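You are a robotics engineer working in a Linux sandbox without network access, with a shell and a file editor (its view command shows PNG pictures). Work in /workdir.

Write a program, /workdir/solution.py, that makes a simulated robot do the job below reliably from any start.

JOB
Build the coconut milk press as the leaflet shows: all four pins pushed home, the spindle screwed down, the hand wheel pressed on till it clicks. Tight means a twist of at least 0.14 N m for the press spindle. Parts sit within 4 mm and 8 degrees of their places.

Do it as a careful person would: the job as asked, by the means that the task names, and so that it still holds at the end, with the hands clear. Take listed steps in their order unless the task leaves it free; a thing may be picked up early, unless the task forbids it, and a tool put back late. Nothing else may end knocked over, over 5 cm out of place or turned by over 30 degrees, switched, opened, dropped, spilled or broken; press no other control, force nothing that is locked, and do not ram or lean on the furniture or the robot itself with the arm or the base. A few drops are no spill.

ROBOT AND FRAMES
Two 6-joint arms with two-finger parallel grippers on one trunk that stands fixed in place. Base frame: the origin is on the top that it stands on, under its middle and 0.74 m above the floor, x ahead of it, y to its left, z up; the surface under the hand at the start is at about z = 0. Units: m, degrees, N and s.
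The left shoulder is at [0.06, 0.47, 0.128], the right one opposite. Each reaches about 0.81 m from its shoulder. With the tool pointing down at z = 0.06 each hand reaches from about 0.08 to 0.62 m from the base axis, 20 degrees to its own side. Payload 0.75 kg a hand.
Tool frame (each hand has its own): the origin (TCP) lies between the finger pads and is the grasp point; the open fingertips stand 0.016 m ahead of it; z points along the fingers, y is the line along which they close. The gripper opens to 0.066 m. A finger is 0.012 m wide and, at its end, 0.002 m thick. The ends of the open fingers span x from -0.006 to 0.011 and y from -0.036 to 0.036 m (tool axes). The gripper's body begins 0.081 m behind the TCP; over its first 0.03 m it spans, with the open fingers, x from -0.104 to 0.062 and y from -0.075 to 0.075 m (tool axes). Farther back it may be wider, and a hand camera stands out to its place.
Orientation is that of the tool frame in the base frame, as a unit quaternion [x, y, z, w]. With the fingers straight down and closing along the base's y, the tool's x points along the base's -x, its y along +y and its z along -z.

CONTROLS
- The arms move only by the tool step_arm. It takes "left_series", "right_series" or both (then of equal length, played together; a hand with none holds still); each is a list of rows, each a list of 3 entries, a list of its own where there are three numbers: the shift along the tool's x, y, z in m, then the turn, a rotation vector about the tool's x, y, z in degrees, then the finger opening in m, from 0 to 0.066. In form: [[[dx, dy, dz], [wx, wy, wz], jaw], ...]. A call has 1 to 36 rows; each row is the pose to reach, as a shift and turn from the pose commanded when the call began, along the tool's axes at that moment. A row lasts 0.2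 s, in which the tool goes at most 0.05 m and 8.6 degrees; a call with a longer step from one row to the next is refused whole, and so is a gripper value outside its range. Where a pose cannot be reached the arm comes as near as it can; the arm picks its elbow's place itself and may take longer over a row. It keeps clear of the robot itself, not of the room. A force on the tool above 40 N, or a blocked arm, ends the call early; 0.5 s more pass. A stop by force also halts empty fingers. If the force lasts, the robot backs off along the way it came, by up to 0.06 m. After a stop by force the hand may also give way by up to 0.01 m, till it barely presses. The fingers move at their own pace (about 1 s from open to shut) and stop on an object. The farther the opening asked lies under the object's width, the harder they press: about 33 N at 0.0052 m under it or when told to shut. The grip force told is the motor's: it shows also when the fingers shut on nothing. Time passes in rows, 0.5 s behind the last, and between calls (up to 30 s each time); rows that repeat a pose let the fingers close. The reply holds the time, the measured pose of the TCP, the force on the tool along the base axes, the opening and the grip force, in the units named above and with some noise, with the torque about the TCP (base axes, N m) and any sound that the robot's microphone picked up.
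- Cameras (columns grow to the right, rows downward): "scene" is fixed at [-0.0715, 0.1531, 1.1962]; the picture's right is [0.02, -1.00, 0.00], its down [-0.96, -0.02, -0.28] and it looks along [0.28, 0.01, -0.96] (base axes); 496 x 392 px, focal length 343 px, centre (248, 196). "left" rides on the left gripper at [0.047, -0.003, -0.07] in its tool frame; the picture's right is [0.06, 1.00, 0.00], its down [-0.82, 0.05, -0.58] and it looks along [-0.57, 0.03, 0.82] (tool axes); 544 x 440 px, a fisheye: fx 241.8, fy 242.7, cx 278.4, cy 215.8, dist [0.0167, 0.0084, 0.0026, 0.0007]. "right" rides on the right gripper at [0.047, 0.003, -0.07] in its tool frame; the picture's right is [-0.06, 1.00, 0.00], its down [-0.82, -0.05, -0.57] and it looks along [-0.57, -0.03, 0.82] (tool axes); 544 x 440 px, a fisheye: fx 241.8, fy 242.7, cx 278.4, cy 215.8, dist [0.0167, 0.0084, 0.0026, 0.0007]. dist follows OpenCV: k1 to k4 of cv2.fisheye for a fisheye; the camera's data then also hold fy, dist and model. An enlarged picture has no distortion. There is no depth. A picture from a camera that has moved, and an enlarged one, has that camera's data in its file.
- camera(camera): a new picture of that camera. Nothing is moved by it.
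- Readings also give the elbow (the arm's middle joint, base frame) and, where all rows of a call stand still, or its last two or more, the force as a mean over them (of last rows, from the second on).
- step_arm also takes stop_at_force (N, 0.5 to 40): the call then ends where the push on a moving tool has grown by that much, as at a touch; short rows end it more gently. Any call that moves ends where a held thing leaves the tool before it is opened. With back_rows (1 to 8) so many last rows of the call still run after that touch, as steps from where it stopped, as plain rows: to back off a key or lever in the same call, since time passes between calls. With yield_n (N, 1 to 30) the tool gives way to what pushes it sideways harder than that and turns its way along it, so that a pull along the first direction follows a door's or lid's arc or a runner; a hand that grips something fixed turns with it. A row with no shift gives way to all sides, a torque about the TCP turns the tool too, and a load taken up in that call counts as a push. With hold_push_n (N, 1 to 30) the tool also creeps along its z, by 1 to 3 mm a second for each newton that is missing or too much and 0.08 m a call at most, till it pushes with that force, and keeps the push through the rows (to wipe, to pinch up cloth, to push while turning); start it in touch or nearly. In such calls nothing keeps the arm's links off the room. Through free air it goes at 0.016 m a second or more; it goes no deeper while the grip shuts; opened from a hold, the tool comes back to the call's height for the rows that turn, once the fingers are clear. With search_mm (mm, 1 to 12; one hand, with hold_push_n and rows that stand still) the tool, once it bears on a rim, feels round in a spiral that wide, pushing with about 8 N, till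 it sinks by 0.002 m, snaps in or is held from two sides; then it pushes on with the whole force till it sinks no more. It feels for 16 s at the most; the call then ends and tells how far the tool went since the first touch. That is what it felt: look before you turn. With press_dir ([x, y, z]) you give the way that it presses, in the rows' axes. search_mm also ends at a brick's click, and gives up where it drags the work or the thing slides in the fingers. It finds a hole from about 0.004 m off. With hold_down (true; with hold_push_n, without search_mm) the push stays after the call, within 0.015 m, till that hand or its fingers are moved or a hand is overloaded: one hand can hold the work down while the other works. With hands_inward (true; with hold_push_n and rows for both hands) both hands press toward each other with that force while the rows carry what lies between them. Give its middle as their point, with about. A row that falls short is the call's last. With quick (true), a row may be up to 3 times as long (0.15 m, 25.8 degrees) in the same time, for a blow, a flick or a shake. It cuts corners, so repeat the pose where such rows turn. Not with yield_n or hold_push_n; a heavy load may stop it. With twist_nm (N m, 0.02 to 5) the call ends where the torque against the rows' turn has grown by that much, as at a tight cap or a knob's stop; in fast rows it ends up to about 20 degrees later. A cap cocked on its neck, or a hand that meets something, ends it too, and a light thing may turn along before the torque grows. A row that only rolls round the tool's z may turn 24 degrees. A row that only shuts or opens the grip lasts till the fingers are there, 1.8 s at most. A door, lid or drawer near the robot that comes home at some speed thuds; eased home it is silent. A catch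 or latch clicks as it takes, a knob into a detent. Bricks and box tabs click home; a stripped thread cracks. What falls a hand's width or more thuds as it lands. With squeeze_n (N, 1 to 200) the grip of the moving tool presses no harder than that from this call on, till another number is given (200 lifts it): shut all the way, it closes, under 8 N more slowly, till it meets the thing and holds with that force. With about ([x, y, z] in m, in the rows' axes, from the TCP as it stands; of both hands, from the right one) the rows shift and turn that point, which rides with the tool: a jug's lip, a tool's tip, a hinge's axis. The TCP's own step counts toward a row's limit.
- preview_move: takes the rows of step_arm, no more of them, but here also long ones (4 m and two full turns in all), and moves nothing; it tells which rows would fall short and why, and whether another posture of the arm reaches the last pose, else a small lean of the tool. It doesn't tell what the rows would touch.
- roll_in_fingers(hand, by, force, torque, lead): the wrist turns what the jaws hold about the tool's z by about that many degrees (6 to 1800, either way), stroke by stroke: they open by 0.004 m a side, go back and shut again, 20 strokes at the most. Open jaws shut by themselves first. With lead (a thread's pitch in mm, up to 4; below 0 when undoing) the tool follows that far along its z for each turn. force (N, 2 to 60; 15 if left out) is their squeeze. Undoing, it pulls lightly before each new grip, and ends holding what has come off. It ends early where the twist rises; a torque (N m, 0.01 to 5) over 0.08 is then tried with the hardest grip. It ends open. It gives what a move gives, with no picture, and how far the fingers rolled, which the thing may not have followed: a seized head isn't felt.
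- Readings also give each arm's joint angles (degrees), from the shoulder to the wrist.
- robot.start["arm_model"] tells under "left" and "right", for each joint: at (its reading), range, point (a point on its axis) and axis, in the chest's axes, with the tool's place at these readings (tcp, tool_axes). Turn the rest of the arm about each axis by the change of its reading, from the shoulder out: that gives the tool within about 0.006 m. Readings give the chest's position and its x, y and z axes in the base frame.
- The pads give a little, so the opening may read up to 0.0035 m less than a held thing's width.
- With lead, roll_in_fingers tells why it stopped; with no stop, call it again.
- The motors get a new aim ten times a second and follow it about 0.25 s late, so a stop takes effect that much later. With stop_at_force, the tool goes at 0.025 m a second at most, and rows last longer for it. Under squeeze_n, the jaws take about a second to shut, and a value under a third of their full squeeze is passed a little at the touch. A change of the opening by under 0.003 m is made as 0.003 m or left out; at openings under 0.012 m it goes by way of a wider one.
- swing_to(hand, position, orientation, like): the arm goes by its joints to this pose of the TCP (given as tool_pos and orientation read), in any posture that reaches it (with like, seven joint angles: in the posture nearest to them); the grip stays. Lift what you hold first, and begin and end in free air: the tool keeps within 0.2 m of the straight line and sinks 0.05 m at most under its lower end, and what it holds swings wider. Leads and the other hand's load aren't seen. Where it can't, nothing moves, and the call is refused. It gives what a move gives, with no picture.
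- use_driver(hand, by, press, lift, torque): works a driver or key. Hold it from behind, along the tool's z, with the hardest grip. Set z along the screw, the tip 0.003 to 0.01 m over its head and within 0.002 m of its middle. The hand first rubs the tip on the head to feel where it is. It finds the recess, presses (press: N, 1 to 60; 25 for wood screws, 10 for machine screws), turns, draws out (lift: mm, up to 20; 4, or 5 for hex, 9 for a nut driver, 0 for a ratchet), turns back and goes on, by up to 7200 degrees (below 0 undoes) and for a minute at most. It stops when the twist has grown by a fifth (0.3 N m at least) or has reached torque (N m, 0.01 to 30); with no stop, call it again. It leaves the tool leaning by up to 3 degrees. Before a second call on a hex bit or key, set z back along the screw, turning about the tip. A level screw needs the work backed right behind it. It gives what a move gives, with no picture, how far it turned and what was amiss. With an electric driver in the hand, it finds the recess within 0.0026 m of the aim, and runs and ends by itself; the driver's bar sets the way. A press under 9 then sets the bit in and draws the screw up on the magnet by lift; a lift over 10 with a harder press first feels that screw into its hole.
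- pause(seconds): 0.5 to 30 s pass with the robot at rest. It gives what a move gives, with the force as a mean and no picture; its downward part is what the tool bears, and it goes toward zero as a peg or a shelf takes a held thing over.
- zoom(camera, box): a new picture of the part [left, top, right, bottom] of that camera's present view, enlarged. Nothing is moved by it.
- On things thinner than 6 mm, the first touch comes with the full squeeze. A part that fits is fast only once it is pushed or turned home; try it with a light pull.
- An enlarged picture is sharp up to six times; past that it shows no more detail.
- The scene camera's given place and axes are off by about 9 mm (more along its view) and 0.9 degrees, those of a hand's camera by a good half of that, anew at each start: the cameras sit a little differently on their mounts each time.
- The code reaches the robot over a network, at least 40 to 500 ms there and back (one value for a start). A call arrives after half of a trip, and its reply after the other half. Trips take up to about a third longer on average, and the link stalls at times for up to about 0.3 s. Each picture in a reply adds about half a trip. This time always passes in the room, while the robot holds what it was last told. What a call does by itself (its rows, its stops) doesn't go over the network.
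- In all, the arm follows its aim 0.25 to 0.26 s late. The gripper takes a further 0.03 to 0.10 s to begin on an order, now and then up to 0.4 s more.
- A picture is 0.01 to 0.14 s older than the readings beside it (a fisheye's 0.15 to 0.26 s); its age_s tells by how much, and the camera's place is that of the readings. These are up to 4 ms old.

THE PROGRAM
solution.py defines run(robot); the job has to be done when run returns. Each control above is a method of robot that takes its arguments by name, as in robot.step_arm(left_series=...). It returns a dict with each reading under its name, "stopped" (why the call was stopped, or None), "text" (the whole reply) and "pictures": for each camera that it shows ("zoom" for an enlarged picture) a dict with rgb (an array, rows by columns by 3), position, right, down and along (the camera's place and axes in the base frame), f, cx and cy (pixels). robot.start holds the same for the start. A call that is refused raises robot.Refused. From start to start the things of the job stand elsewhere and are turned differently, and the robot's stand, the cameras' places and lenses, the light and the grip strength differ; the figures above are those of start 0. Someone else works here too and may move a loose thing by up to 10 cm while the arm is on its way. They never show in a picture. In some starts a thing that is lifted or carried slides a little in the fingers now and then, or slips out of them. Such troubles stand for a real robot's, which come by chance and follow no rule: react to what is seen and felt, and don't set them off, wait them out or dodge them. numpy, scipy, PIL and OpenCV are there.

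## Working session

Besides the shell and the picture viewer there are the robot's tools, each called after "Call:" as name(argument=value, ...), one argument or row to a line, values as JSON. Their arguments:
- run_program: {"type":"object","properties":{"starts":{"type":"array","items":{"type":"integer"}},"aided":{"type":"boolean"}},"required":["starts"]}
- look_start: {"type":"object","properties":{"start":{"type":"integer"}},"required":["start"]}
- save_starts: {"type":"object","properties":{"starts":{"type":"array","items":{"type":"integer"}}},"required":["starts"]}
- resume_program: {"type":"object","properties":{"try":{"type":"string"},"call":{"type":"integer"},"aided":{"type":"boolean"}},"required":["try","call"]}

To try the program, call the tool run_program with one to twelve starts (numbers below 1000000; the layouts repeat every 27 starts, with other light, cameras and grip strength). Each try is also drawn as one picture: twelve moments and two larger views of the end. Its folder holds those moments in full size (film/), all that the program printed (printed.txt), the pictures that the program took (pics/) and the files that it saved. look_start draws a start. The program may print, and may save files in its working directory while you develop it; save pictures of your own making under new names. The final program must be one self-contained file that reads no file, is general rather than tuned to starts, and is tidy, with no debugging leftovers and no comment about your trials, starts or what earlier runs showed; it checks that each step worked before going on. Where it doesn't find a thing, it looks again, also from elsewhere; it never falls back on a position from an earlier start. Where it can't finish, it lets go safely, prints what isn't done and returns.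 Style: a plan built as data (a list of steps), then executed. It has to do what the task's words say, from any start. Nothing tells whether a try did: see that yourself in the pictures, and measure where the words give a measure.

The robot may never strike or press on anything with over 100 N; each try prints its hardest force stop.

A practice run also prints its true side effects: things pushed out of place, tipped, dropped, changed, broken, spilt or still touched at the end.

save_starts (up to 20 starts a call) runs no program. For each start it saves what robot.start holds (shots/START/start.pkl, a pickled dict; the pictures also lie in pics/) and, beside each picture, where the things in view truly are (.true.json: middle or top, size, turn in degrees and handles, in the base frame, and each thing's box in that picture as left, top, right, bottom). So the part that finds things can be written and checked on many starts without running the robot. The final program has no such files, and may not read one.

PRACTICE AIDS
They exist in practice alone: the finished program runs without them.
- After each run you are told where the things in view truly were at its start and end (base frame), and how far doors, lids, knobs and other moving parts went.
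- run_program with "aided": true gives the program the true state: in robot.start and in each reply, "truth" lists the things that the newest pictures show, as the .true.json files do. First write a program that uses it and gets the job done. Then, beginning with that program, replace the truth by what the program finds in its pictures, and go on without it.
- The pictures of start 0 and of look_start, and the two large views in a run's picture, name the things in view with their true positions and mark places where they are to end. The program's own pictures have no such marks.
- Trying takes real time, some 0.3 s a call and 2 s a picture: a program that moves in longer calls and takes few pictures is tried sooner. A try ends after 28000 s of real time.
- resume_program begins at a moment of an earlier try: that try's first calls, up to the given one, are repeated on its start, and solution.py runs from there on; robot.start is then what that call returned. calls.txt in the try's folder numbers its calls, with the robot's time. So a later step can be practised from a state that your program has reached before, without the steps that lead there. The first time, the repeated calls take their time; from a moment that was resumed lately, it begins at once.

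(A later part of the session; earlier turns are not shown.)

```bash
cd /workdir && cat src/f_plan.py src/g_motion.py
```

```text
# ---------------------------------------------------------------- keeping clear of things

FAR = 0.06
FINGER_BALLS = np.array([(-3.7, 1.3, 15, 2.3), (6.5, 1.3, 15, 2.3), (-3, 3.5, 7, 3.5), (7, 3.5, 7, 3.5),
                         (-6, 6, -3, 5), (8, 6, -3, 5), (-10, 11, -18, 8), (10, 11, -18, 8), (-16, 15, -40, 12),
                         (16, 15, -40, 12), (-8, 16, -62, 13), (8, 16, -62, 13)]) * MM
PALM_BALLS = np.array([(x, y, -85, 15) for x in (-8, 8) for y in (-63, -38, -13, 13, 38, 63)]
                      + [(x, y, z, 18) for x, z in ((-82, -120), (-101, -111)) for y in (-10, 10)]
                      + [(50, 0, -82, 13), (30, 0, -86, 9), (-24, 0, -110, 25), (-5, 0, -112, 24), (-57, 0, -123, 15),
                         (0, 0, -155, 42), (0, 0, -198, 38)]) * MM
FOOT_STEPS = np.array([(111, 88), (63, 144)]) * MM
LINK_BALLS = {1: [(0, 0, 0.17), (0, 0, 0.24), (0.03, 0, 0.3)], 2: [(0, 0, z) for z in (0, 0.06, 0.12, 0.18, 0.24)]}


def hand_balls(width):
    """Balls (x, y, z, radius) in the tool frame that fill the hand."""
    return np.vstack([PALM_BALLS] + [(FINGER_BALLS + (0, width / 2, 0, 0)) * (1, side, 1, 1) for side in (-1, 1)])


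def carry_all(poses, points):
    return points @ np.swapaxes(poses[..., :3, :3], -1, -2) + poses[..., None, :3, 3]


def foot_room(hand, q, balls):
    """A cautious measure of the room between the hand, at these joint readings, and the zone round its arm's foot."""
    balls = balls[:len(PALM_BALLS) + 2 * len(FINGER_BALLS)]
    points = carry_all(tool_at(hand, q), balls[:, :3])
    radii = np.linalg.norm(points[..., :2] - shoulder(hand)[:2], axis=-1)
    beyond = np.stack([radii, points[..., 2]], -1)[..., None, :] - FOOT_STEPS
    distance = (np.linalg.norm(np.maximum(beyond, 0), axis=-1) + np.minimum(beyond.max(-1), 0)).min(-1)
    return ((distance - balls[:, 3]).min(-1) - 2 * MM) / 2


SQUARE, TALLEST = 0.01, 0.27
SQUARES = np.moveaxis(np.mgrid[-0.1:0.9:SQUARE, -0.9:1.0:SQUARE, 0:1], 0, -1)[:, :, 0]


class Clutter:
    """What stands on the bench without a known shape, as a height over each of its squares."""

    def __init__(self, heights):
        self.heights = heights  # dev
        free = np.arange(0.001, 0.6, SQUARE) > heights[..., None]
        self.field = (ndimage.distance_transform_edt(free).astype(np.float32) - 0.7) * SQUARE

    def distance(self, points):
        return ndimage.map_coordinates(self.field, (points - SQUARES[0, 0]).T / SQUARE, order=1, mode='nearest')


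class Obstacles:
    """The bench, the known things on it and the unknown clutter, for an arm with this mount and these errors."""

    def __init__(self, bodies, clutter=None, floor=0.0, mount=np.eye(4), errors=0.0):
        self.bodies, self.clutter, self.floor, self.mount, self.errors = bodies, clutter, floor, mount, errors

    def distance(self, points):
        result = np.minimum(points[:, 2] - self.floor, 2 * FAR)
        if self.clutter is not None:
            result = np.minimum(result, self.clutter.distance(points))
        x, y, z = np.ascontiguousarray(points.T)
        for shape, pose in self.bodies:
            corners = carry(pose, shape.corners)
            low, high = corners.min(0) - FAR, corners.max(0) + FAR
            i = np.flatnonzero((x > low[0]) & (x < high[0]) & (y > low[1]) & (y < high[1]) & (z < high[2]))
            if len(i):
                result[i] = np.minimum(result[i], shape.distance(carry(inv(pose), points[i])))
        return result

    def room(self, poses, balls):
        """The free room round balls that ride with each pose."""
        points = carry_all(poses, balls[:, :3])
        return (self.distance(points.reshape(-1, 3)).reshape(points.shape[:-1]) - balls[:, 3]).min(-1)

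    def arm_room(self, hand, q, balls):
        frames = self.mount @ chain(hand, q)
        links = [self.room(frames[:, k], np.c_[spots, np.full(len(spots), 0.045)]) for k, spots in LINK_BALLS.items()]
        return np.min(links + [foot_room(hand, q - self.errors, balls), self.room(frames[:, 6], balls)], axis=0)


def joint_length(hand, a, b):
    """A rough measure of how far the arm's parts travel between postures, in metres."""
    return np.linalg.norm((a - b) * np.radians([0.45, 0.45, 0.4, 0.22, 0.25, 0.1]), axis=-1)


def find_way(hand, start, goal, obstacles, balls, margin=0.022):
    """Postures from start to goal between which straight joint moves keep clear; None if there are none."""
    ends = np.array([start, goal])
    places, rooms = tool_at(hand, ends)[:, :3, 3], obstacles.arm_room(hand, ends, balls)

    def clear(q):
        away = np.linalg.norm(tool_at(hand, q)[:, None, :3, 3] - places, axis=2)
        return obstacles.arm_room(hand, q, balls) >= np.minimum((rooms + 0.12 * away).min(1) - 2 * MM, margin)

    def free(a, b):
        return clear(np.linspace(a, b, int(joint_length(hand, a, b) / 0.012) + 3)).all()

    if free(start, goal):
        return ends
    for count, spread in ((60, 1.0), (200, 2.0), (500, 3.5)):
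        part = DICE.choice([0, 1, 0, 1, 0.25, 0.5, 0.75], count)[:, None]
        scatter = DICE.normal(size=(count, 6)) * spread * (4, 0, 0, 6, 8, 10)
        tools = tool_at(hand, start + (goal - start) * part + scatter)
        inward, upward = DICE.uniform(-0.05, 0.25 * spread, (count, 1)), DICE.uniform(0, 0.25, (count, 1))
        tools[:, :3, 3] += (shoulder(hand) - tools[:, :3, 3]) * (1, 1, 0) * np.minimum(inward, 0.6) + EZ * upward
        nodes = posture(hand, tools)
        nodes = nodes[leeway(nodes) > 0]
        nodes = np.vstack([ends, nodes[clear(nodes)]]) if len(nodes) else ends
        lengths = joint_length(hand, nodes[:, None], nodes) + 0.08
        lengths[0, 1] = lengths[1, 0] = np.inf
        checked = set()
        for _ in range(count + 60):
            before = dijkstra(lengths, indices=1, return_predecessors=True)[1]
            if before[0] < 0:
                break
            way = [0]
            while way[-1] != 1:
                way.append(before[way[-1]])
            for i, j in zip(way, way[1:]):
                if (i, j) not in checked and not free(nodes[i], nodes[j]):
                    lengths[i, j] = lengths[j, i] = np.inf
                    break
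                checked |= {(i, j), (j, i)}
            else:
                return nodes[way]
    return None


def awkwardness(hand, tools, obstacles, balls, least=1.5 * MM):
    """What speaks against each tool pose; infinite where it is out of reach or too close to something."""
    shape, tools = tools.shape[:-2], tools.reshape(-1, 4, 4)
    q = posture(hand, inv(obstacles.mount) @ tools)
    spare = leeway(q)
    cost = np.full(len(q), np.inf)
    i = np.flatnonzero((spare > 0) & (tools[:, 2, 2] < 0.1))
    if len(i):
        room = obstacles.arm_room(hand, q[i], balls)
        tilt = np.degrees(np.arccos(np.clip(-tools[i, 2, 2], -1, 1)))
        cramped = np.where(room < least - 3 * MM, np.inf, 5 * np.maximum(least - room, 0) / MM)
        close = 2 * np.exp(-np.maximum(room, 0) / 0.007)
        leaning = (tilt / 45) ** 2 + 5 * tools[i, 2, 1] ** 2
        twisted = 0.5 * (q[i, 3] / 120) ** 2 + 0.3 * (q[i, 5] / 150) ** 2
        stretched = 2 * np.exp(-spare[i] / 7) + 5 * np.exp((22 - q[i, 2]) / 16)
        cost[i] = cramped + close + leaning + twisted + stretched
    return cost.reshape(shape)


# ---------------------------------------------------------------- moving an arm

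OPEN = 0.066
SAG = np.array([0, 0.18, 0.095, 0.53, 0.1, 0])
DRAG, DRAG_LOAD = np.array([0.11, 0.4, 0.4, 0.11, 0.2, 0.17]), np.array([0, 0.085, 0, 0, 0, 0])
SOFTNESS = np.array([0.33, 0.21, 0.13, 0.67, 0.37, 0.7])


def push(way, newtons):
    """The wrench of a plain push."""
    return np.r_[way * newtons, 0, 0, 0]


class Trouble(Exception):
    """A step didn't go as planned."""


class Stopped(Trouble):
    """The robot ended a move early."""


class Link:
    """Calls the robot and hands each reply's readings to the belief."""

    def __init__(self, robot, belief):
        self.robot, self.belief, self.sounds = robot, belief, ''
        self.note(robot.start)

    def hear(self, reply):
        self.sounds += str(reply.get('heard') or '')
        return reply

    def note(self, reply):
        self.reply = reply
        for hand in SIDE:
            self.belief.read(hand, read_joints(reply, hand))
        return reply

    def call(self, name, **arguments):
        return self.note(self.hear(getattr(self.robot, name)(**arguments)))


class Arm:
    """Moves an arm's true joints and tool, making up for its sag and friction."""

    def __init__(self, link, hand):
        self.link, self.belief, self.hand = link, link.belief, hand
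        self.jaw, self.learnt, self.way = OPEN, np.zeros((2, 6)), np.zeros(6)
        self.aim, self.sure = tool_at(hand, self.order(self.q, self.way)), False

    @property
    def q(self):
        return self.belief.wrist(self.hand)[0]

    @property
    def pose(self):
        return self.belief.pose(self.hand)

    @property
    def width(self):
        return self.link.reply[self.hand + '_width']

    def order(self, q, way, wrench=0.0):
        """The joint aim that holds the true joints at q, coming this way and pushing with this wrench."""
        weight = weight_torque(self.hand, q)
        lag = way * (DRAG + DRAG_LOAD * np.abs(weight)) + ((1 - way) * self.learnt[0] + (1 + way) * self.learnt[1]) / 2
        push = SOFTNESS * (levers(self.hand, q).T @ (np.zeros(6) + wrench))
        return q - self.belief.error(self.hand, q) - SAG * weight + lag + push

    def solve(self, pose):
        return posture(self.hand, inv(self.belief.value[self.hand, 'mount']) @ pose @ inv(self.belief.value[self.hand]))

    def send(self, orders, **options):
        """Plays joint aims as rows, with more rows where a step is too long."""
        poses = [self.aim]
        for pose in tool_at(self.hand, np.array(orders)):
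            start, (metres, degrees) = poses[-1], gap(poses[-1], pose)
            count = int(max(metres / 0.048, degrees / 8.3)) + 1
            poses += [blend(start, pose, (k + 1) / count) for k in range(count)]
        for first in range(1, len(poses), 36):
            steps = [untwist(inv(self.aim) @ pose) for pose in poses[first:first + 36]]
            rows = [[step[:3].tolist(), np.degrees(step[3:]).tolist(), float(self.jaw)] for step in steps]
            self.play(rows, **options)
            self.aim = poses[first + len(rows) - 1]

    def play(self, rows, **options):
        reply = self.link.call('step_arm', **{self.hand + '_series': rows}, **options)
        if reply['stopped']:
            self.aim, self.sure = read_tool(reply, self.hand), False
            raise Stopped('the %s arm was %s' % (self.hand, reply['stopped']))
        if 'out of reach' in reply['text']:
            self.aim, self.sure = tool_at(self.hand, self.order(self.q, self.way)), False
            raise Trouble('the %s arm fell short of its aim' % self.hand)

    def regain(self):
        """After a stop, swings on the spot, so that the aim is known exactly again."""
        if not self.sure:
            self.learnt[:] = 0
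            aim = tool_at(self.hand, self.order(self.q, np.zeros(6)))
            with contextlib.suppress(self.link.robot.Refused):
                self.link.call('swing_to', hand=self.hand, position=aim[:3, 3].tolist(),
                               orientation=Rotation.from_matrix(aim[:3, :3]).as_quat().tolist(),
                               like=np.insert(self.q, 2, 0).tolist())
                self.aim, self.sure = aim, True

    def follow(self, path, wrench=0.0, **options):
        """Runs through postures, a row each, and eases the joints at the end so that they don't creep on."""
        path = np.vstack([self.q, path])
        orders = []
        for before, q in zip(path, path[1:]):
            self.way = np.tanh((q - before) / 0.03)
            orders.append(self.order(q, self.way, wrench))
        self.send(orders + orders[-1:] * 2 + [self.order(path[-1], 0.3 * self.way, wrench)], **options)

    def travel(self, way):
        """Straight joint moves from one posture to the next, each eased in and out."""
        path = []
        for start, end in zip(way, way[1:]):
            count = int(max(joint_length(self.hand, start, end) / 0.026, np.abs(end - start).max() / 5.5)) + 2
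            path += [start + (end - start) * (1 - np.cos(np.pi * (k + 1) / count)) / 2 for k in range(count)]
        self.follow(np.array(path))

    def line(self, pose, pace=0.015, wrench=0.0):
        """A straight move that slows down toward its end; `pace` is the metres of a row."""
        start, (metres, degrees) = self.pose, gap(self.pose, pose)
        count = int(max(metres / pace, degrees / 5)) + 1
        parts = np.sin(np.arange(1, count + 1) / count * np.pi / 2)
        path = self.solve(np.array([blend(start, pose, part) for part in parts]))
        if leeway(path).min() < -5:
            raise Trouble('the %s arm cannot reach that far' % self.hand)
        self.follow(path, wrench)

    def stir(self, pose, way, radius, force):
        """Presses along `way` while the tool goes once round a small circle about the pose."""
        u = unit(np.cross(way, (0.3, 0.9, 0.2)))
        rounds = [radius * (u * np.cos(a) + np.cross(way, u) * np.sin(a)) for a in np.radians(np.arange(0, 400, 36))]
        self.follow(self.solve(np.array([moved(pose, off) for off in rounds] + [pose])), push(way, force))

    def nudge(self, pose, point, wrench=0.0):
        """One correcting move, by as few joints as will bring the point (tool frame) to its place."""
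        now, q = self.pose, self.q
        slope = np.radians(adjoint(frame(None, -now[:3, :3] @ point)) @ levers(self.hand, q))
        weights = np.r_[1, 1, 0.6, 0.05, 0.05, 0.05] / MM
        miss = np.r_[carry(pose, point) - carry(now, point), rotvec(pose[:3, :3] @ now[:3, :3].T)] * weights
        slope = slope * weights[:, None]
        steps = SUBSETS * np.linalg.solve(SUBSETS[:, :, None] * (slope.T @ slope) * SUBSETS[:, None] + 0.05 * np.eye(6),
                                          (SUBSETS * (slope.T @ miss))[..., None])[..., 0]
        noise = SUBSETS @ ((slope ** 2).sum(0) * 0.05 ** 2)
        step = steps[(((steps @ slope.T - miss) ** 2).sum(1) + noise).argmin()]
        way = np.sign(step)
        self.send([self.order(q + step, way, wrench)] * 3 + [self.order(q + step, 0.3 * way, wrench)])
        return way, q + step - self.q

    def learn(self, way, short):
        for side, moved in enumerate((way < -0.5, way > 0.5)):
            self.learnt[side] += moved * np.clip(0.6 * short, -0.4, 0.4)

    def settle(self, pose, point=np.zeros(3), tolerance=0.5 * MM, tries=10):
        """Corrects the tool in free air till a point that rides with it lies at its place."""
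        far = 0
        for k in range(tries):
            miss = carry(pose, point) - carry(self.pose, point)
            if norm(miss * (1, 1, 0.5)) < tolerance * (1 + 0.1 * k) and gap(pose, self.pose)[1] < 1.0 + 0.1 * k:
                return
            far = far + 1 if norm(miss) > 4.5 * MM else 0
            if far > 3:
                self.learnt[:] = 0
                raise Trouble('something holds the %s arm up' % self.hand)
            self.learn(*self.nudge(pose, point))

    def grip(self, jaw, **options):
        self.jaw = jaw
        self.play([[[0, 0, 0], [0, 0, 0], float(jaw)]] * 3, **options)

    def relax(self):
        """Lets the joints rest where they are, pressing on nothing."""
        self.send([self.order(self.q, np.zeros(6))] * 2)


SUBSETS = (np.arange(64)[:, None] >> np.arange(6) & 1).astype(float)


# ---------------------------------------------------------------- looking

def fisheye(lens, xy):
    radius = np.linalg.norm(xy, axis=-1, keepdims=True) + 1e-9
    theta = np.arctan(radius)
    bent = theta * (1 + sum(k * theta ** (2 * i + 2) for i, k in enumerate(lens['dist'])))
    return xy * bent / radius * (lens['f'], lens['fy']) + (lens['cx'], lens['cy'])


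class Eyes:
    """Takes enlarged pictures of chosen places."""

    def __init__(self, link):
        self.link, self.belief = link, link.belief
        self.lenses = link.robot.start['pictures']
        self.given = {hand: inv(read_tool(link.reply, hand)) @ read_camera(self.lenses[hand]) for hand in SIDE}
        self.given['scene'] = read_camera(self.lenses['scene'])
        for camera in self.given:
            self.doubt_camera(camera)

    def doubt_camera(self, camera):
        name = camera, 'camera'
        cov = doubt(np.array([4, 4, 8]), 0.6) if camera in SIDE else doubt(np.array([9, 9, 18]), 1.0)
        self.belief.put(name, self.belief.value.get(name, self.given[camera]), cov, camera if camera in SIDE else None)

    def pose(self, camera):
        return self.belief.pose((camera, 'camera'))

    def zoom(self, camera, box):
        height, width = self.lenses[camera]['rgb'].shape[:2]
        box = np.clip(np.round(box), 0, (width, height) * 2).astype(int)
        if min(box[2:] - box[:2]) < 12:
            return None
        picture = self.link.hear(self.link.robot.zoom(camera=camera, box=box.tolist()))['pictures']['zoom']
        if camera in SIDE:
            self.belief.read(camera, posture(camera, read_camera(picture) @ inv(self.given[camera])))
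        view = View(picture['rgb'], picture['f'], (picture['cx'] - 0.5, picture['cy'] - 0.5), camera)
        view.readings = dict(self.belief.readings)
        view.widths = {hand: self.link.reply[hand + '_width'] for hand in SIDE}
        return view

    def look(self, camera, points, margin):
        """A picture that holds the points (base frame) with a margin in metres, as far as the camera sees them."""
        local = carry(inv(self.pose(camera)), points)
        depth = np.maximum(local[:, 2:], 0.02)
        xy, lens = local[:, :2] / depth, self.lenses[camera]
        low, high = np.clip([(xy - margin / depth).min(0), (xy + margin / depth).max(0)], -1.5, 1.5)
        if camera not in SIDE:
            half = max((high - low) / (2.53, 2)) * np.array([1.265, 1])
            corners = ((low + high) / 2 + [-half, half]) * lens['f'] + (lens['cx'], lens['cy'])
            return self.zoom(camera, corners.ravel())
        half = max(max(high - low) / 2, 0.17)
        corners = fisheye(lens, (low + high) / 2 + half * np.array([(-1, -1), (1, -1), (1, 1), (-1, 1)]))
        u, v = corners.T
        return self.zoom(camera, [u[[0, 3]].max(), v[:2].max(), u[1:3].min(), v[2:].min()])

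    def panorama(self, points, detail=1.1 * MM):
        """The scene camera's view of the points, put together from enlarged pictures."""
        lens, local = self.lenses['scene'], carry(inv(self.pose('scene')), points)
        size, centre = np.array(lens['rgb'].shape[1::-1]), np.array([lens['cx'], lens['cy']])
        pixels = local[:, :2] / local[:, 2:] * lens['f'] + centre
        pixels = pixels[((pixels > 0) & (pixels < size)).all(1)]
        tile = np.round(size * min(detail * lens['f'] / np.median(local[:, 2]), 1))
        low, high = np.maximum(pixels.min(0) - 4, 0), np.minimum(pixels.max(0) + 4, size)
        scale = size[0] / tile[0]
        rgb = np.zeros((*((high - low) * scale).astype(int)[::-1], 3), np.uint8)
        focal, middle = lens['f'] * scale, (centre - low) * scale - 0.5
        starts = [np.linspace(a, max(a, b - t), int(np.ceil((b - a) / (t - 3)))) for a, b, t in zip(low, high, tile)]
        for corner in np.minimum([(u, v) for u in starts[0] for v in starts[1]], size - tile):
            if (np.abs(pixels - corner - tile / 2) < tile / 2).all(1).any():
                part = self.zoom('scene', np.r_[corner, corner + tile])
                warp = np.c_[np.eye(2) * focal / part.focal, middle - part.centre * focal / part.focal]
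                cv2.warpAffine(part.rgb, warp, rgb.shape[1::-1], rgb, borderMode=cv2.BORDER_TRANSPARENT)
        view = View(rgb, focal, middle, 'scene')
        view.readings, view.widths = part.readings, part.widths
        return view
```

```bash
cd /workdir && cat src/h_kinds.py src/i_find.py
```

```text
# ---------------------------------------------------------------- how each part lies and is held

DOWN = np.diag([-1.0, 1, -1, 1])
PAD = np.array([0, 0, 9]) * MM
ALL_ROUND = np.array([turn(EZ, yaw) for yaw in range(0, 360, 15)])
HALF_ROUND = ALL_ROUND[::12]
SLIGHT = (0, 10, 20, 30, 40, 50)


def pinches(y, z, tilts, turns, shy=0.0):
    """Tool poses whose pads close along y on a point of a part, tilted from its -z about y, for each turn."""
    tilts = sorted({sign * tilt for tilt in tilts for sign in (-1, 1)})
    return np.array([spin @ shift(0, y * MM, z * MM) @ turn(EY, tilt) @ DOWN @ flip @ frame(None, -PAD - shy * MM * EZ)
                     for spin in turns for tilt in tilts for flip in HALF_ROUND])


def lying(shape, rotation):
    """The shape's pose on the bench, turned like this, with its middle over the origin."""
    x, y, _ = carry(rotation, shape.middle)
    return shift(-x, -y, -carry(rotation, shape.corners)[:, 2].min()) @ rotation


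class Kind:
    """A sort of thing: the turns that leave it the same, its resting poses and its grasps.

    `widths` are the mm between the pads and `spare` what they open beyond that on each side. A match counts from
    the quality `least` on, and from `sure` on where nothing is known of its place. It stands turned within `span`.
    `heft` is what each metre more between the pads and its middle adds to the cost of a grasp.
    After the turn `lookalike` it looks much the same from afar. Tipped over, it `rolls` so many degrees about its axis.
    """

    def __init__(self, name, shape, turns, rests, grasps=None, widths=0.0, spare=0.0, count=1, least=0.32, sure=0.5,
                 span=360, heft=0.0, lookalike=None, rolls=0.0):
        self.name, self.shape, self.turns, self.grasps, self.least, self.sure = name, shape, turns, grasps, least, sure
        self.span, self.heft, self.lookalike, self.rolls = span, heft, lookalike, rolls
        self.names = [name] if count == 1 else ['%s %d' % (name, k + 1) for k in range(count)]
        self.rests = [lying(shape, rest) for rest in rests]
        self.narrowest, self.widest = np.min(widths) * MM, np.max(widths) * MM
        self.jaw = min(self.widest + 2 * spare * MM, OPEN)
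        self.round = len(turns) == len(ALL_ROUND)
        self.skin = np.pad(shape.skin(), ((0, 0), (0, 1)))
        if self.round:
            def flat(poses):
                return (poses * (1, 1, 1, 30)).reshape(len(poses), -1)
            self.turned = [cKDTree(flat(grasps)).query(flat(spin @ grasps))[1] for spin in turns]

    def strain(self):
        lever = np.linalg.norm(self.grasps[:, :3] @ np.r_[PAD, 1] - self.shape.middle, axis=1)
        return self.heft * (lever - lever.min())

    def period(self, pose):
        """The least turn about the upright after which it looks the same in this pose; 1 if every turn will do."""
        if self.round:
            return 1 if abs(pose[2, 2]) > 0.99 else 360
        return 360 // sum((pose @ like @ inv(pose))[2, 2] > 0.99 for like in self.turns)

    def apart(self, pose, other):
        return norm(carry(pose, self.shape.middle) - carry(other, self.shape.middle))

    def alike(self, pose, other):
        there = self.nearest(other, pose)
        return gap(pose, there)[1] < 25 and self.apart(pose, there) < 0.014

    def laid(self, pose, rest):
        """The pose, resting in this way, that is most like the given one."""
        if rest[2, 2] > 0.8:
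            r = pose[:3, :3] @ rest[:3, :3].T
            yaw = heading((r[0, 0] + r[1, 1], r[1, 0] - r[0, 1]))
        else:
            yaw = heading(pose[:2, 2]) - heading(rest[:2, 2])
        return shift(*carry(pose, self.shape.middle)[:2]) @ turn(EZ, yaw) @ rest

    def fallen(self, pose):
        """The resting pose into which it falls from this one."""
        return self.laid(*max(((like, rest) for like in pose @ self.turns for rest in self.rests),
                              key=lambda pair: pair[0][2, :3] @ pair[1][2, :3]))

    def resting_doubt(self, pose, millimetres, degrees):
        """The covariance of a pose that is unsure only in how it is shifted, turned and rolled on the bench."""
        link = adjoint(inv(pose) @ frame(None, carry(pose, self.shape.middle)))
        degrees = 0.01 if self.period(pose) == 1 else degrees
        rolled = doubt(0.0, EZ * self.rolls * (pose[2, 2] < 0.8))
        return link @ doubt(np.array([millimetres, millimetres, 0.3]), np.array([0.1, 0.1, degrees])) @ link.T + rolled

    def levelling(self, pose):
        """The turn about its axis that brings a round part's y level, if it lies."""
        if self.round and abs(pose[2, 2]) < 0.9:
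            return turn(EZ, heading(-pose[2, :2]))
        return np.eye(4)

    def nearest(self, goal, pose):
        """That one of the goal's like poses to which the part has to turn least."""
        if self.round:
            return frame(swing(pose[:3, 2], goal[:3, 2]) @ pose[:3, :3], goal[:3, 3])
        return min(goal @ self.turns, key=lambda like: gap(like, pose)[1])


STANDING, ON_SIDE = np.eye(4), turn(EY, 90)
END_FOR_END = np.concatenate([HALF_ROUND, HALF_ROUND @ shift(z=172 * MM) @ turn(EX, 180)])
KINDS = {kind.name: kind for kind in (
    Kind('base', BASE, ALL_ROUND[:1], [STANDING]),
    Kind('leaflet', LEAFLET, ALL_ROUND[:1], [turn(EY, 31)], span=70),
    Kind('holder', HOLDER, ALL_ROUND[:1], [STANDING], sure=0.62),
    Kind('beam', BEAM, HALF_ROUND, [STANDING],
         pinches(0, 18, SLIGHT[:5], [shift(y=y * MM) @ turn(EZ, 90) for y in range(-45, 46, 15)]),
         50, 5, sure=0.6, heft=50),
    Kind('rest', REST, ALL_ROUND[:1], [STANDING], sure=0.38),
    Kind('pin', PIN, ALL_ROUND, [turn(EY, 95.2)],
         np.concatenate([pinches(0, 9, range(70, 146, 5), ALL_ROUND[:12], 3),
                         pinches(0, 8, range(50, 66, 5), ALL_ROUND[:12], 5)]),
         18, 4.5, count=4, least=0.22),
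    Kind('upright', UPRIGHT, END_FOR_END, [STANDING, ON_SIDE, turn(EX, 90)],
         pinches(0, 120, SLIGHT + (60, 70), np.concatenate([END_FOR_END[::2], END_FOR_END[::2] @ turn(EZ, 90)])),
         28, 10, count=2, least=0.28, lookalike=turn(EZ, 90)),
    Kind('pan', PAN, ALL_ROUND[:1], [STANDING],
         pinches(50.45, 19, SLIGHT, np.delete(ALL_ROUND, range(4, 9), 0)), 3.1, 7),
    Kind('disc', DISC, ALL_ROUND, [STANDING], pinches(0, 23.5, SLIGHT, ALL_ROUND[:12]), 13, 9),
    Kind('plunger', PLUNGER, ALL_ROUND, [STANDING], pinches(0, 56, SLIGHT, ALL_ROUND[:12]), 28, 8),
    Kind('wheel', WHEEL, ALL_ROUND[::3], [STANDING, turn(EY, 45) @ turn(EZ, 22.5)],
         pinches(0, 23, SLIGHT[:5], ALL_ROUND[:12:3]), 56, 5, sure=0.45, rolls=10),
    Kind('sleeve', SLEEVE, ALL_ROUND, [STANDING], pinches(38, 50, SLIGHT, ALL_ROUND), 3, 7, sure=0.45),
    Kind('cup', CUP, ALL_ROUND, [STANDING], pinches(0, 23, SLIGHT, ALL_ROUND[:12]), 52.5, 7, sure=0.39),
    Kind('spindle', SPINDLE, ALL_ROUND, [turn(EY, 80.6)],
         np.concatenate([pinches(0, 64, range(0, 91, 10), ALL_ROUND[:12]),
                         pinches(0, 16.5, [0], ALL_ROUND @ shift(z=64 * MM) @ turn(EX, 90))]),
         (16.3, 29.6), 5, least=0.25, sure=0.3, heft=900))}
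PARTS = [name for kind in KINDS.values() if kind.grasps is not None for name in kind.names]
PIN_SLOTS = [shift(0, y * MM, 14 * MM) @ ON_SIDE for y in (-54, -18, 18, 54)]


# ---------------------------------------------------------------- finding things anywhere on the bench

NEAR_CORNER, FAR_CORNER = np.array([-0.02, -0.56]), np.array([0.74, 0.8])


def bench_grid(step):
    x, y = np.meshgrid(*[np.arange(a, b, step) for a, b in zip(NEAR_CORNER, FAR_CORNER)], indexing='ij')
    return np.stack([x, y, 0 * x], -1)


def hue(rgb):
    return np.log((rgb[..., ::2] + 6) / (rgb[..., 1:2] + 6))


def tints(rgb):
    """How well each pixel's colour suits each material, with the bench's colour taken as the white balance."""
    smooth = cv2.GaussianBlur(rgb.astype(np.float32), (0, 0), 1.0)
    hues, known = hue(smooth), hue(COLOURS).astype(np.float32)
    usual, level = known[TABLE], COLOURS[TABLE].mean()
    for reach in (0.22, 0.12):
        alike = np.linalg.norm(hues[::4, ::4] - usual, axis=2) < reach
        if alike.any():
            usual, level = np.median(hues[::4, ::4][alike], axis=0), np.median(smooth[::4, ::4][alike])
    hues, brightness = hues - usual + known[TABLE], smooth.mean(2) / level
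    widths = 0.13 + 0.22 * np.linalg.norm(known, axis=1)
    widths[[TABLE, STEEL]] = 0.13, 0.22
    fits = np.dstack([np.exp(-0.5 * ((hues - known[k]) ** 2).sum(2) / widths[k] ** 2) for k in range(FINGER)])
    fits[..., WHITE] *= brightness > 1.1
    fits[..., BLACK] *= brightness < 1.1
    return fits


class Stencil:
    """A resting shape's outline from one direction, and the materials beside it, as points round the shape."""

    made = {}

    def __init__(self, shape, rest, height, bearing, detail):
        camera = frame(None, carry(rest, shape.middle)) @ turn(EZ, bearing) @ turn(EY, -90 - height) @ shift(z=-1.0)
        view = View(np.zeros((2, 2, 3), np.uint8), 1 / detail, (200, 200), None)
        view.size = np.array([400, 400])
        outline = Outline(view, camera, shape, rest, [], 3.0)
        points, across = carry(rest, outline.points), outline.normals @ camera[:3, :2].T
        i = evenly(outline.weight, 72)
        self.points, self.tangents = points[i], np.cross(across[i], camera[:3, 2])
        self.change, self.trust = outline.change[i] * outline.trust[i, None], outline.trust[i]
        spots = np.vstack([points + side * 2.2 * detail * across for side in (-1, 1)])
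        stuff = render(camera[:3, 3], unit(spots - camera[:3, 3]), [(shape, rest)])[1]
        i = np.r_[evenly((stuff != TABLE) * np.where(stuff == STEEL, 0.1, 1), 16), evenly(stuff == TABLE, 16)]
        self.spots, self.stuff = spots[i], stuff[i]

    @classmethod
    def facing(cls, kind, rest, yaw, sight, detail):
        """The stencil for a line of sight, and the turn that lays it on the bench."""
        period, bearing = kind.period(rest), heading(sight) - yaw
        height, side = 8 * round((90 - angle(sight, EZ)) / 8), 15 * round(bearing / 15) % period
        key = kind.name, id(rest), height, side, round(np.log2(detail))
        if key not in cls.made:
            cls.made[key] = cls(kind.shape, rest, height, side, detail)
        return cls.made[key], hinge(True, yaw + period * round((bearing - side) / period))


def evenly(weights, count):
    """Indices spread evenly over weighted items."""
    return np.searchsorted(np.cumsum(weights) / np.sum(weights), (np.arange(count) * 0.618 + 0.3) % 1)


class Finder:
    """Searches one picture for resting things, leaving out what known bodies cover."""

    def __init__(self, view, camera, cov, bodies):
        self.view, self.camera, self.cov, self.bodies, self.scaled = view, camera, cov, [], {}
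        self.tints, self.covered = tints(view.rgb), (view.rgb.max(2) == 0).astype(np.uint8)
        self.bare = self.tints[..., TABLE] > 0.5
        self.index = np.arange(self.covered.size, dtype=np.int32).reshape(self.covered.shape)
        for body in bodies:
            self.cover(*body)

    def pixels(self, points):
        return self.view.project(carry(inv(self.camera), points))

    def silhouette(self, shape, pose, mask):
        for piece in shape.pieces:
            local = carry(inv(self.camera) @ pose, np.vstack([piece.low, piece.high]))
            if local[:, 2].max() > 0.02:
                pixels = np.clip(self.view.project(local), -3e4, 3e4).astype(np.int32)
                cv2.fillConvexPoly(mask, cv2.convexHull(pixels), 1)
        return mask

    def cover(self, shape, pose):
        self.bodies.append((shape, pose))
        self.silhouette(shape, pose, self.covered)

    def features(self, scale):
        """For each pixel of a smaller picture: the colour's slopes, the edge's slant, and whether it is in view."""
        if scale not in self.scaled:
            small = cv2.resize(self.view.rgb, None, fx=scale, fy=scale, interpolation=cv2.INTER_AREA)
            image = cv2.GaussianBlur(small.astype(np.float32), (0, 0), 0.7) @ OPPONENT.T
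            slopes = np.concatenate([cv2.Sobel(image, -1, *order, scale=0.125) for order in ((1, 0), (0, 1))], 2)
            slopes /= np.sqrt((slopes ** 2).sum(2, keepdims=True) + 25)
            u, v = slopes[..., :3], slopes[..., 3:]
            slant = np.dstack([(u * u - v * v).sum(2), 2 * (u * v).sum(2)])
            self.scaled[scale] = np.dstack([slopes, slant, np.ones_like(u[..., 0])])
        features = self.scaled[scale]
        hidden = cv2.dilate(self.covered, np.ones((5, 5)))
        hidden = cv2.resize(hidden, features.shape[1::-1], interpolation=cv2.INTER_NEAREST)
        features = features * (1 - hidden[..., None])
        features[[0, -1]], features[:, [0, -1]] = 0, 0
        return features

    def read(self, image, scale, points):
        pixels = (self.view.project(points) + 0.5) * scale
        u, v = np.moveaxis(np.clip(pixels, 0, np.array(image.shape[1::-1]) - 1).astype(int), -1, 0)
        return image[v, u]

    def scores(self, features, scale, stencil, spin, places):
        """The places, of some neighbouring ones, where the stencil's colours fit, and how well it fits there."""
        seen, moves = inv(self.camera) @ spin, places @ self.camera[:3, :3]
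        spots = moves[:, None] + carry(seen, stencil.spots)
        index = self.read(self.index, 1, spots)
        tint = np.where(self.covered.ravel()[index], 0.5, self.tints.reshape(-1, FINGER)[index, stencil.stuff])
        tint = np.minimum(tint[:, :16].mean(1) / 0.7, 1) * np.minimum(0.2 + tint[:, 16:].mean(1) / 0.7, 1)
        hopeful = np.flatnonzero(tint > 0.4)
        if not len(hopeful):
            return []
        points = carry(seen, stencil.points)
        middle = points + moves.mean(0)
        way = unit(self.view.project(middle + 1e-5 * stencil.tangents @ seen[:3, :3].T) - self.view.project(middle))
        nx, ny, plain = -way[:, 1:], way[:, :1], 1 - 0.6 * stencil.trust[:, None]
        weights = np.c_[stencil.change * nx * 0.6, stencil.change * ny * 0.6,
                        plain * (nx ** 2 - ny ** 2), plain * 2 * nx * ny]
        there = self.read(features, scale, moves[hopeful, None] + points)
        in_view = np.maximum(there[..., 8].sum(1), 0.7 * len(points))
        score = np.einsum('hnk,nk->h', there[..., :8], weights) / in_view * tint[hopeful]
        return [(score[i], tint[hopeful[i]], places[hopeful[i]]) for i in np.argsort(-score)[:6] if score[i] > 0.15]

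    def guesses(self, kind, rest, count):
        """The best-fitting poses of a kind of thing that rests in one way."""
        eye, size = self.camera[:3, 3], kind.shape.radius
        detail = eye[2] / max(-self.camera[2, 2], 0.7) / self.view.focal
        scale = 2.0 ** min(np.round(2 * np.log2(detail / np.clip(size / 28, 1.5 * MM, 6 * MM))) / 2, 0)
        features, detail = self.features(scale), detail / scale
        places = bench_grid(1.6 * detail).reshape(-1, 3)
        pixels = self.pixels(places + carry(rest, kind.shape.middle))
        inside = self.view.holds(pixels)
        busy = cv2.blur((~self.bare & (self.covered == 0)).astype(np.float32), (int(1.4 * size / detail / scale),) * 2)
        places = places[inside][busy[tuple(pixels[inside].astype(int).T[::-1])] > 0.1]
        cells = np.floor(places[:, :2] / (0.15 * eye[2] + 0.02)) @ (1, 100)
        span, found = min(kind.period(rest), kind.span), []
        yaws = np.linspace(-span / 2, span / 2, int(np.ceil(span / np.degrees(3 * detail / size))), endpoint=False)
        for group in [places[cells == cell] for cell in np.unique(cells)]:
            for yaw in yaws:
                stencil, spin = Stencil.facing(kind, rest, yaw, eye - group.mean(0), detail)
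                found += [guess + (yaw,) for guess in self.scores(features, scale, stencil, spin, group)]
        poses, obstacles = [], Obstacles(self.bodies, floor=-1.0)
        for score, tint, place, yaw in sorted(found, key=lambda guess: -guess[0])[:600]:
            pose = frame(None, place) @ turn(EZ, yaw) @ rest
            if len(poses) < count and not any(kind.alike(pose, other[2]) for other in poses):
                poses += [(score, tint, pose)] * bool(obstacles.room(pose, kind.skin) > -0.012)
        return poses, detail

    def isolation(self, shape, pose):
        """How much of what lies just round a thing's outline is bare bench or known."""
        mask = self.silhouette(shape, pose, np.zeros_like(self.covered))
        pixel = norm(pose[:3, 3] - self.camera[:3, 3]) / self.view.focal
        away = cv2.distanceTransform(1 - mask, cv2.DIST_L2, 3) * pixel
        ring = (away > 0.003) & (away < 0.008)
        return float((self.bare | (self.covered > 0))[ring].mean()) if ring.any() else 0.0

    def find(self, kind):
        """The resting poses in which such a thing may be seen here, each after its merit."""
        finds = []
        for rest in kind.rests:
            guesses, detail = self.guesses(kind, rest, 3 + len(kind.names))
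            for score, tint, pose in guesses:
                if score > 0.55 * guesses[0][0]:
                    link = adjoint(inv(pose) @ self.camera)
                    prior = kind.resting_doubt(pose, 1.5 * detail / MM, np.degrees(2.5 * detail / kind.shape.radius))
                    prior += link @ self.cov @ link.T + doubt(0.7, 0.3)
                    found = match(self.view, self.camera, kind.shape, pose, prior, self.bodies)
                    merit = found.quality * tint * self.isolation(kind.shape, found.pose) + score / 3
                    log('      find', kind.name, 'm%.2f q%.2f s%.2f t%.2f' % (merit, found.quality, score, tint), found.pose[:3, 3] / MM) if merit > 0.33 else 0  # dev
                    if found.quality >= kind.sure and merit > 0.42:
                        finds.append((merit, kind.laid(found.pose, rest)))
        return finds

    def tint(self, points, material):
        return float(self.read(self.tints, 1, carry(inv(self.camera), points))[..., material].mean())

    def within(self, mask, points, margin):
        """Which points appear inside the mask by this many metres."""
        depth = cv2.distanceTransform(np.pad(mask[1:-1, 1:-1], 1).astype(np.uint8), cv2.DIST_L2, 3)
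        local = carry(inv(self.camera), points)
        return self.read(depth, 1, local) * local[..., 2] > margin * self.view.focal

    def clutter(self):
        """The squares of the bench on which something unknown appears, and the most that can stand on each."""
        strange = self.within(~self.bare, SQUARES, 0.003) & self.within(self.covered == 0, SQUARES, 0.008)
        levels = np.arange(0, TALLEST, SQUARE)
        bare = self.within(self.bare & (self.covered == 0), SQUARES[:, :, None] + np.outer(levels, EZ), 0.007)
        return strange, np.where(bare.any(2), levels[bare.argmax(2)], TALLEST)
```

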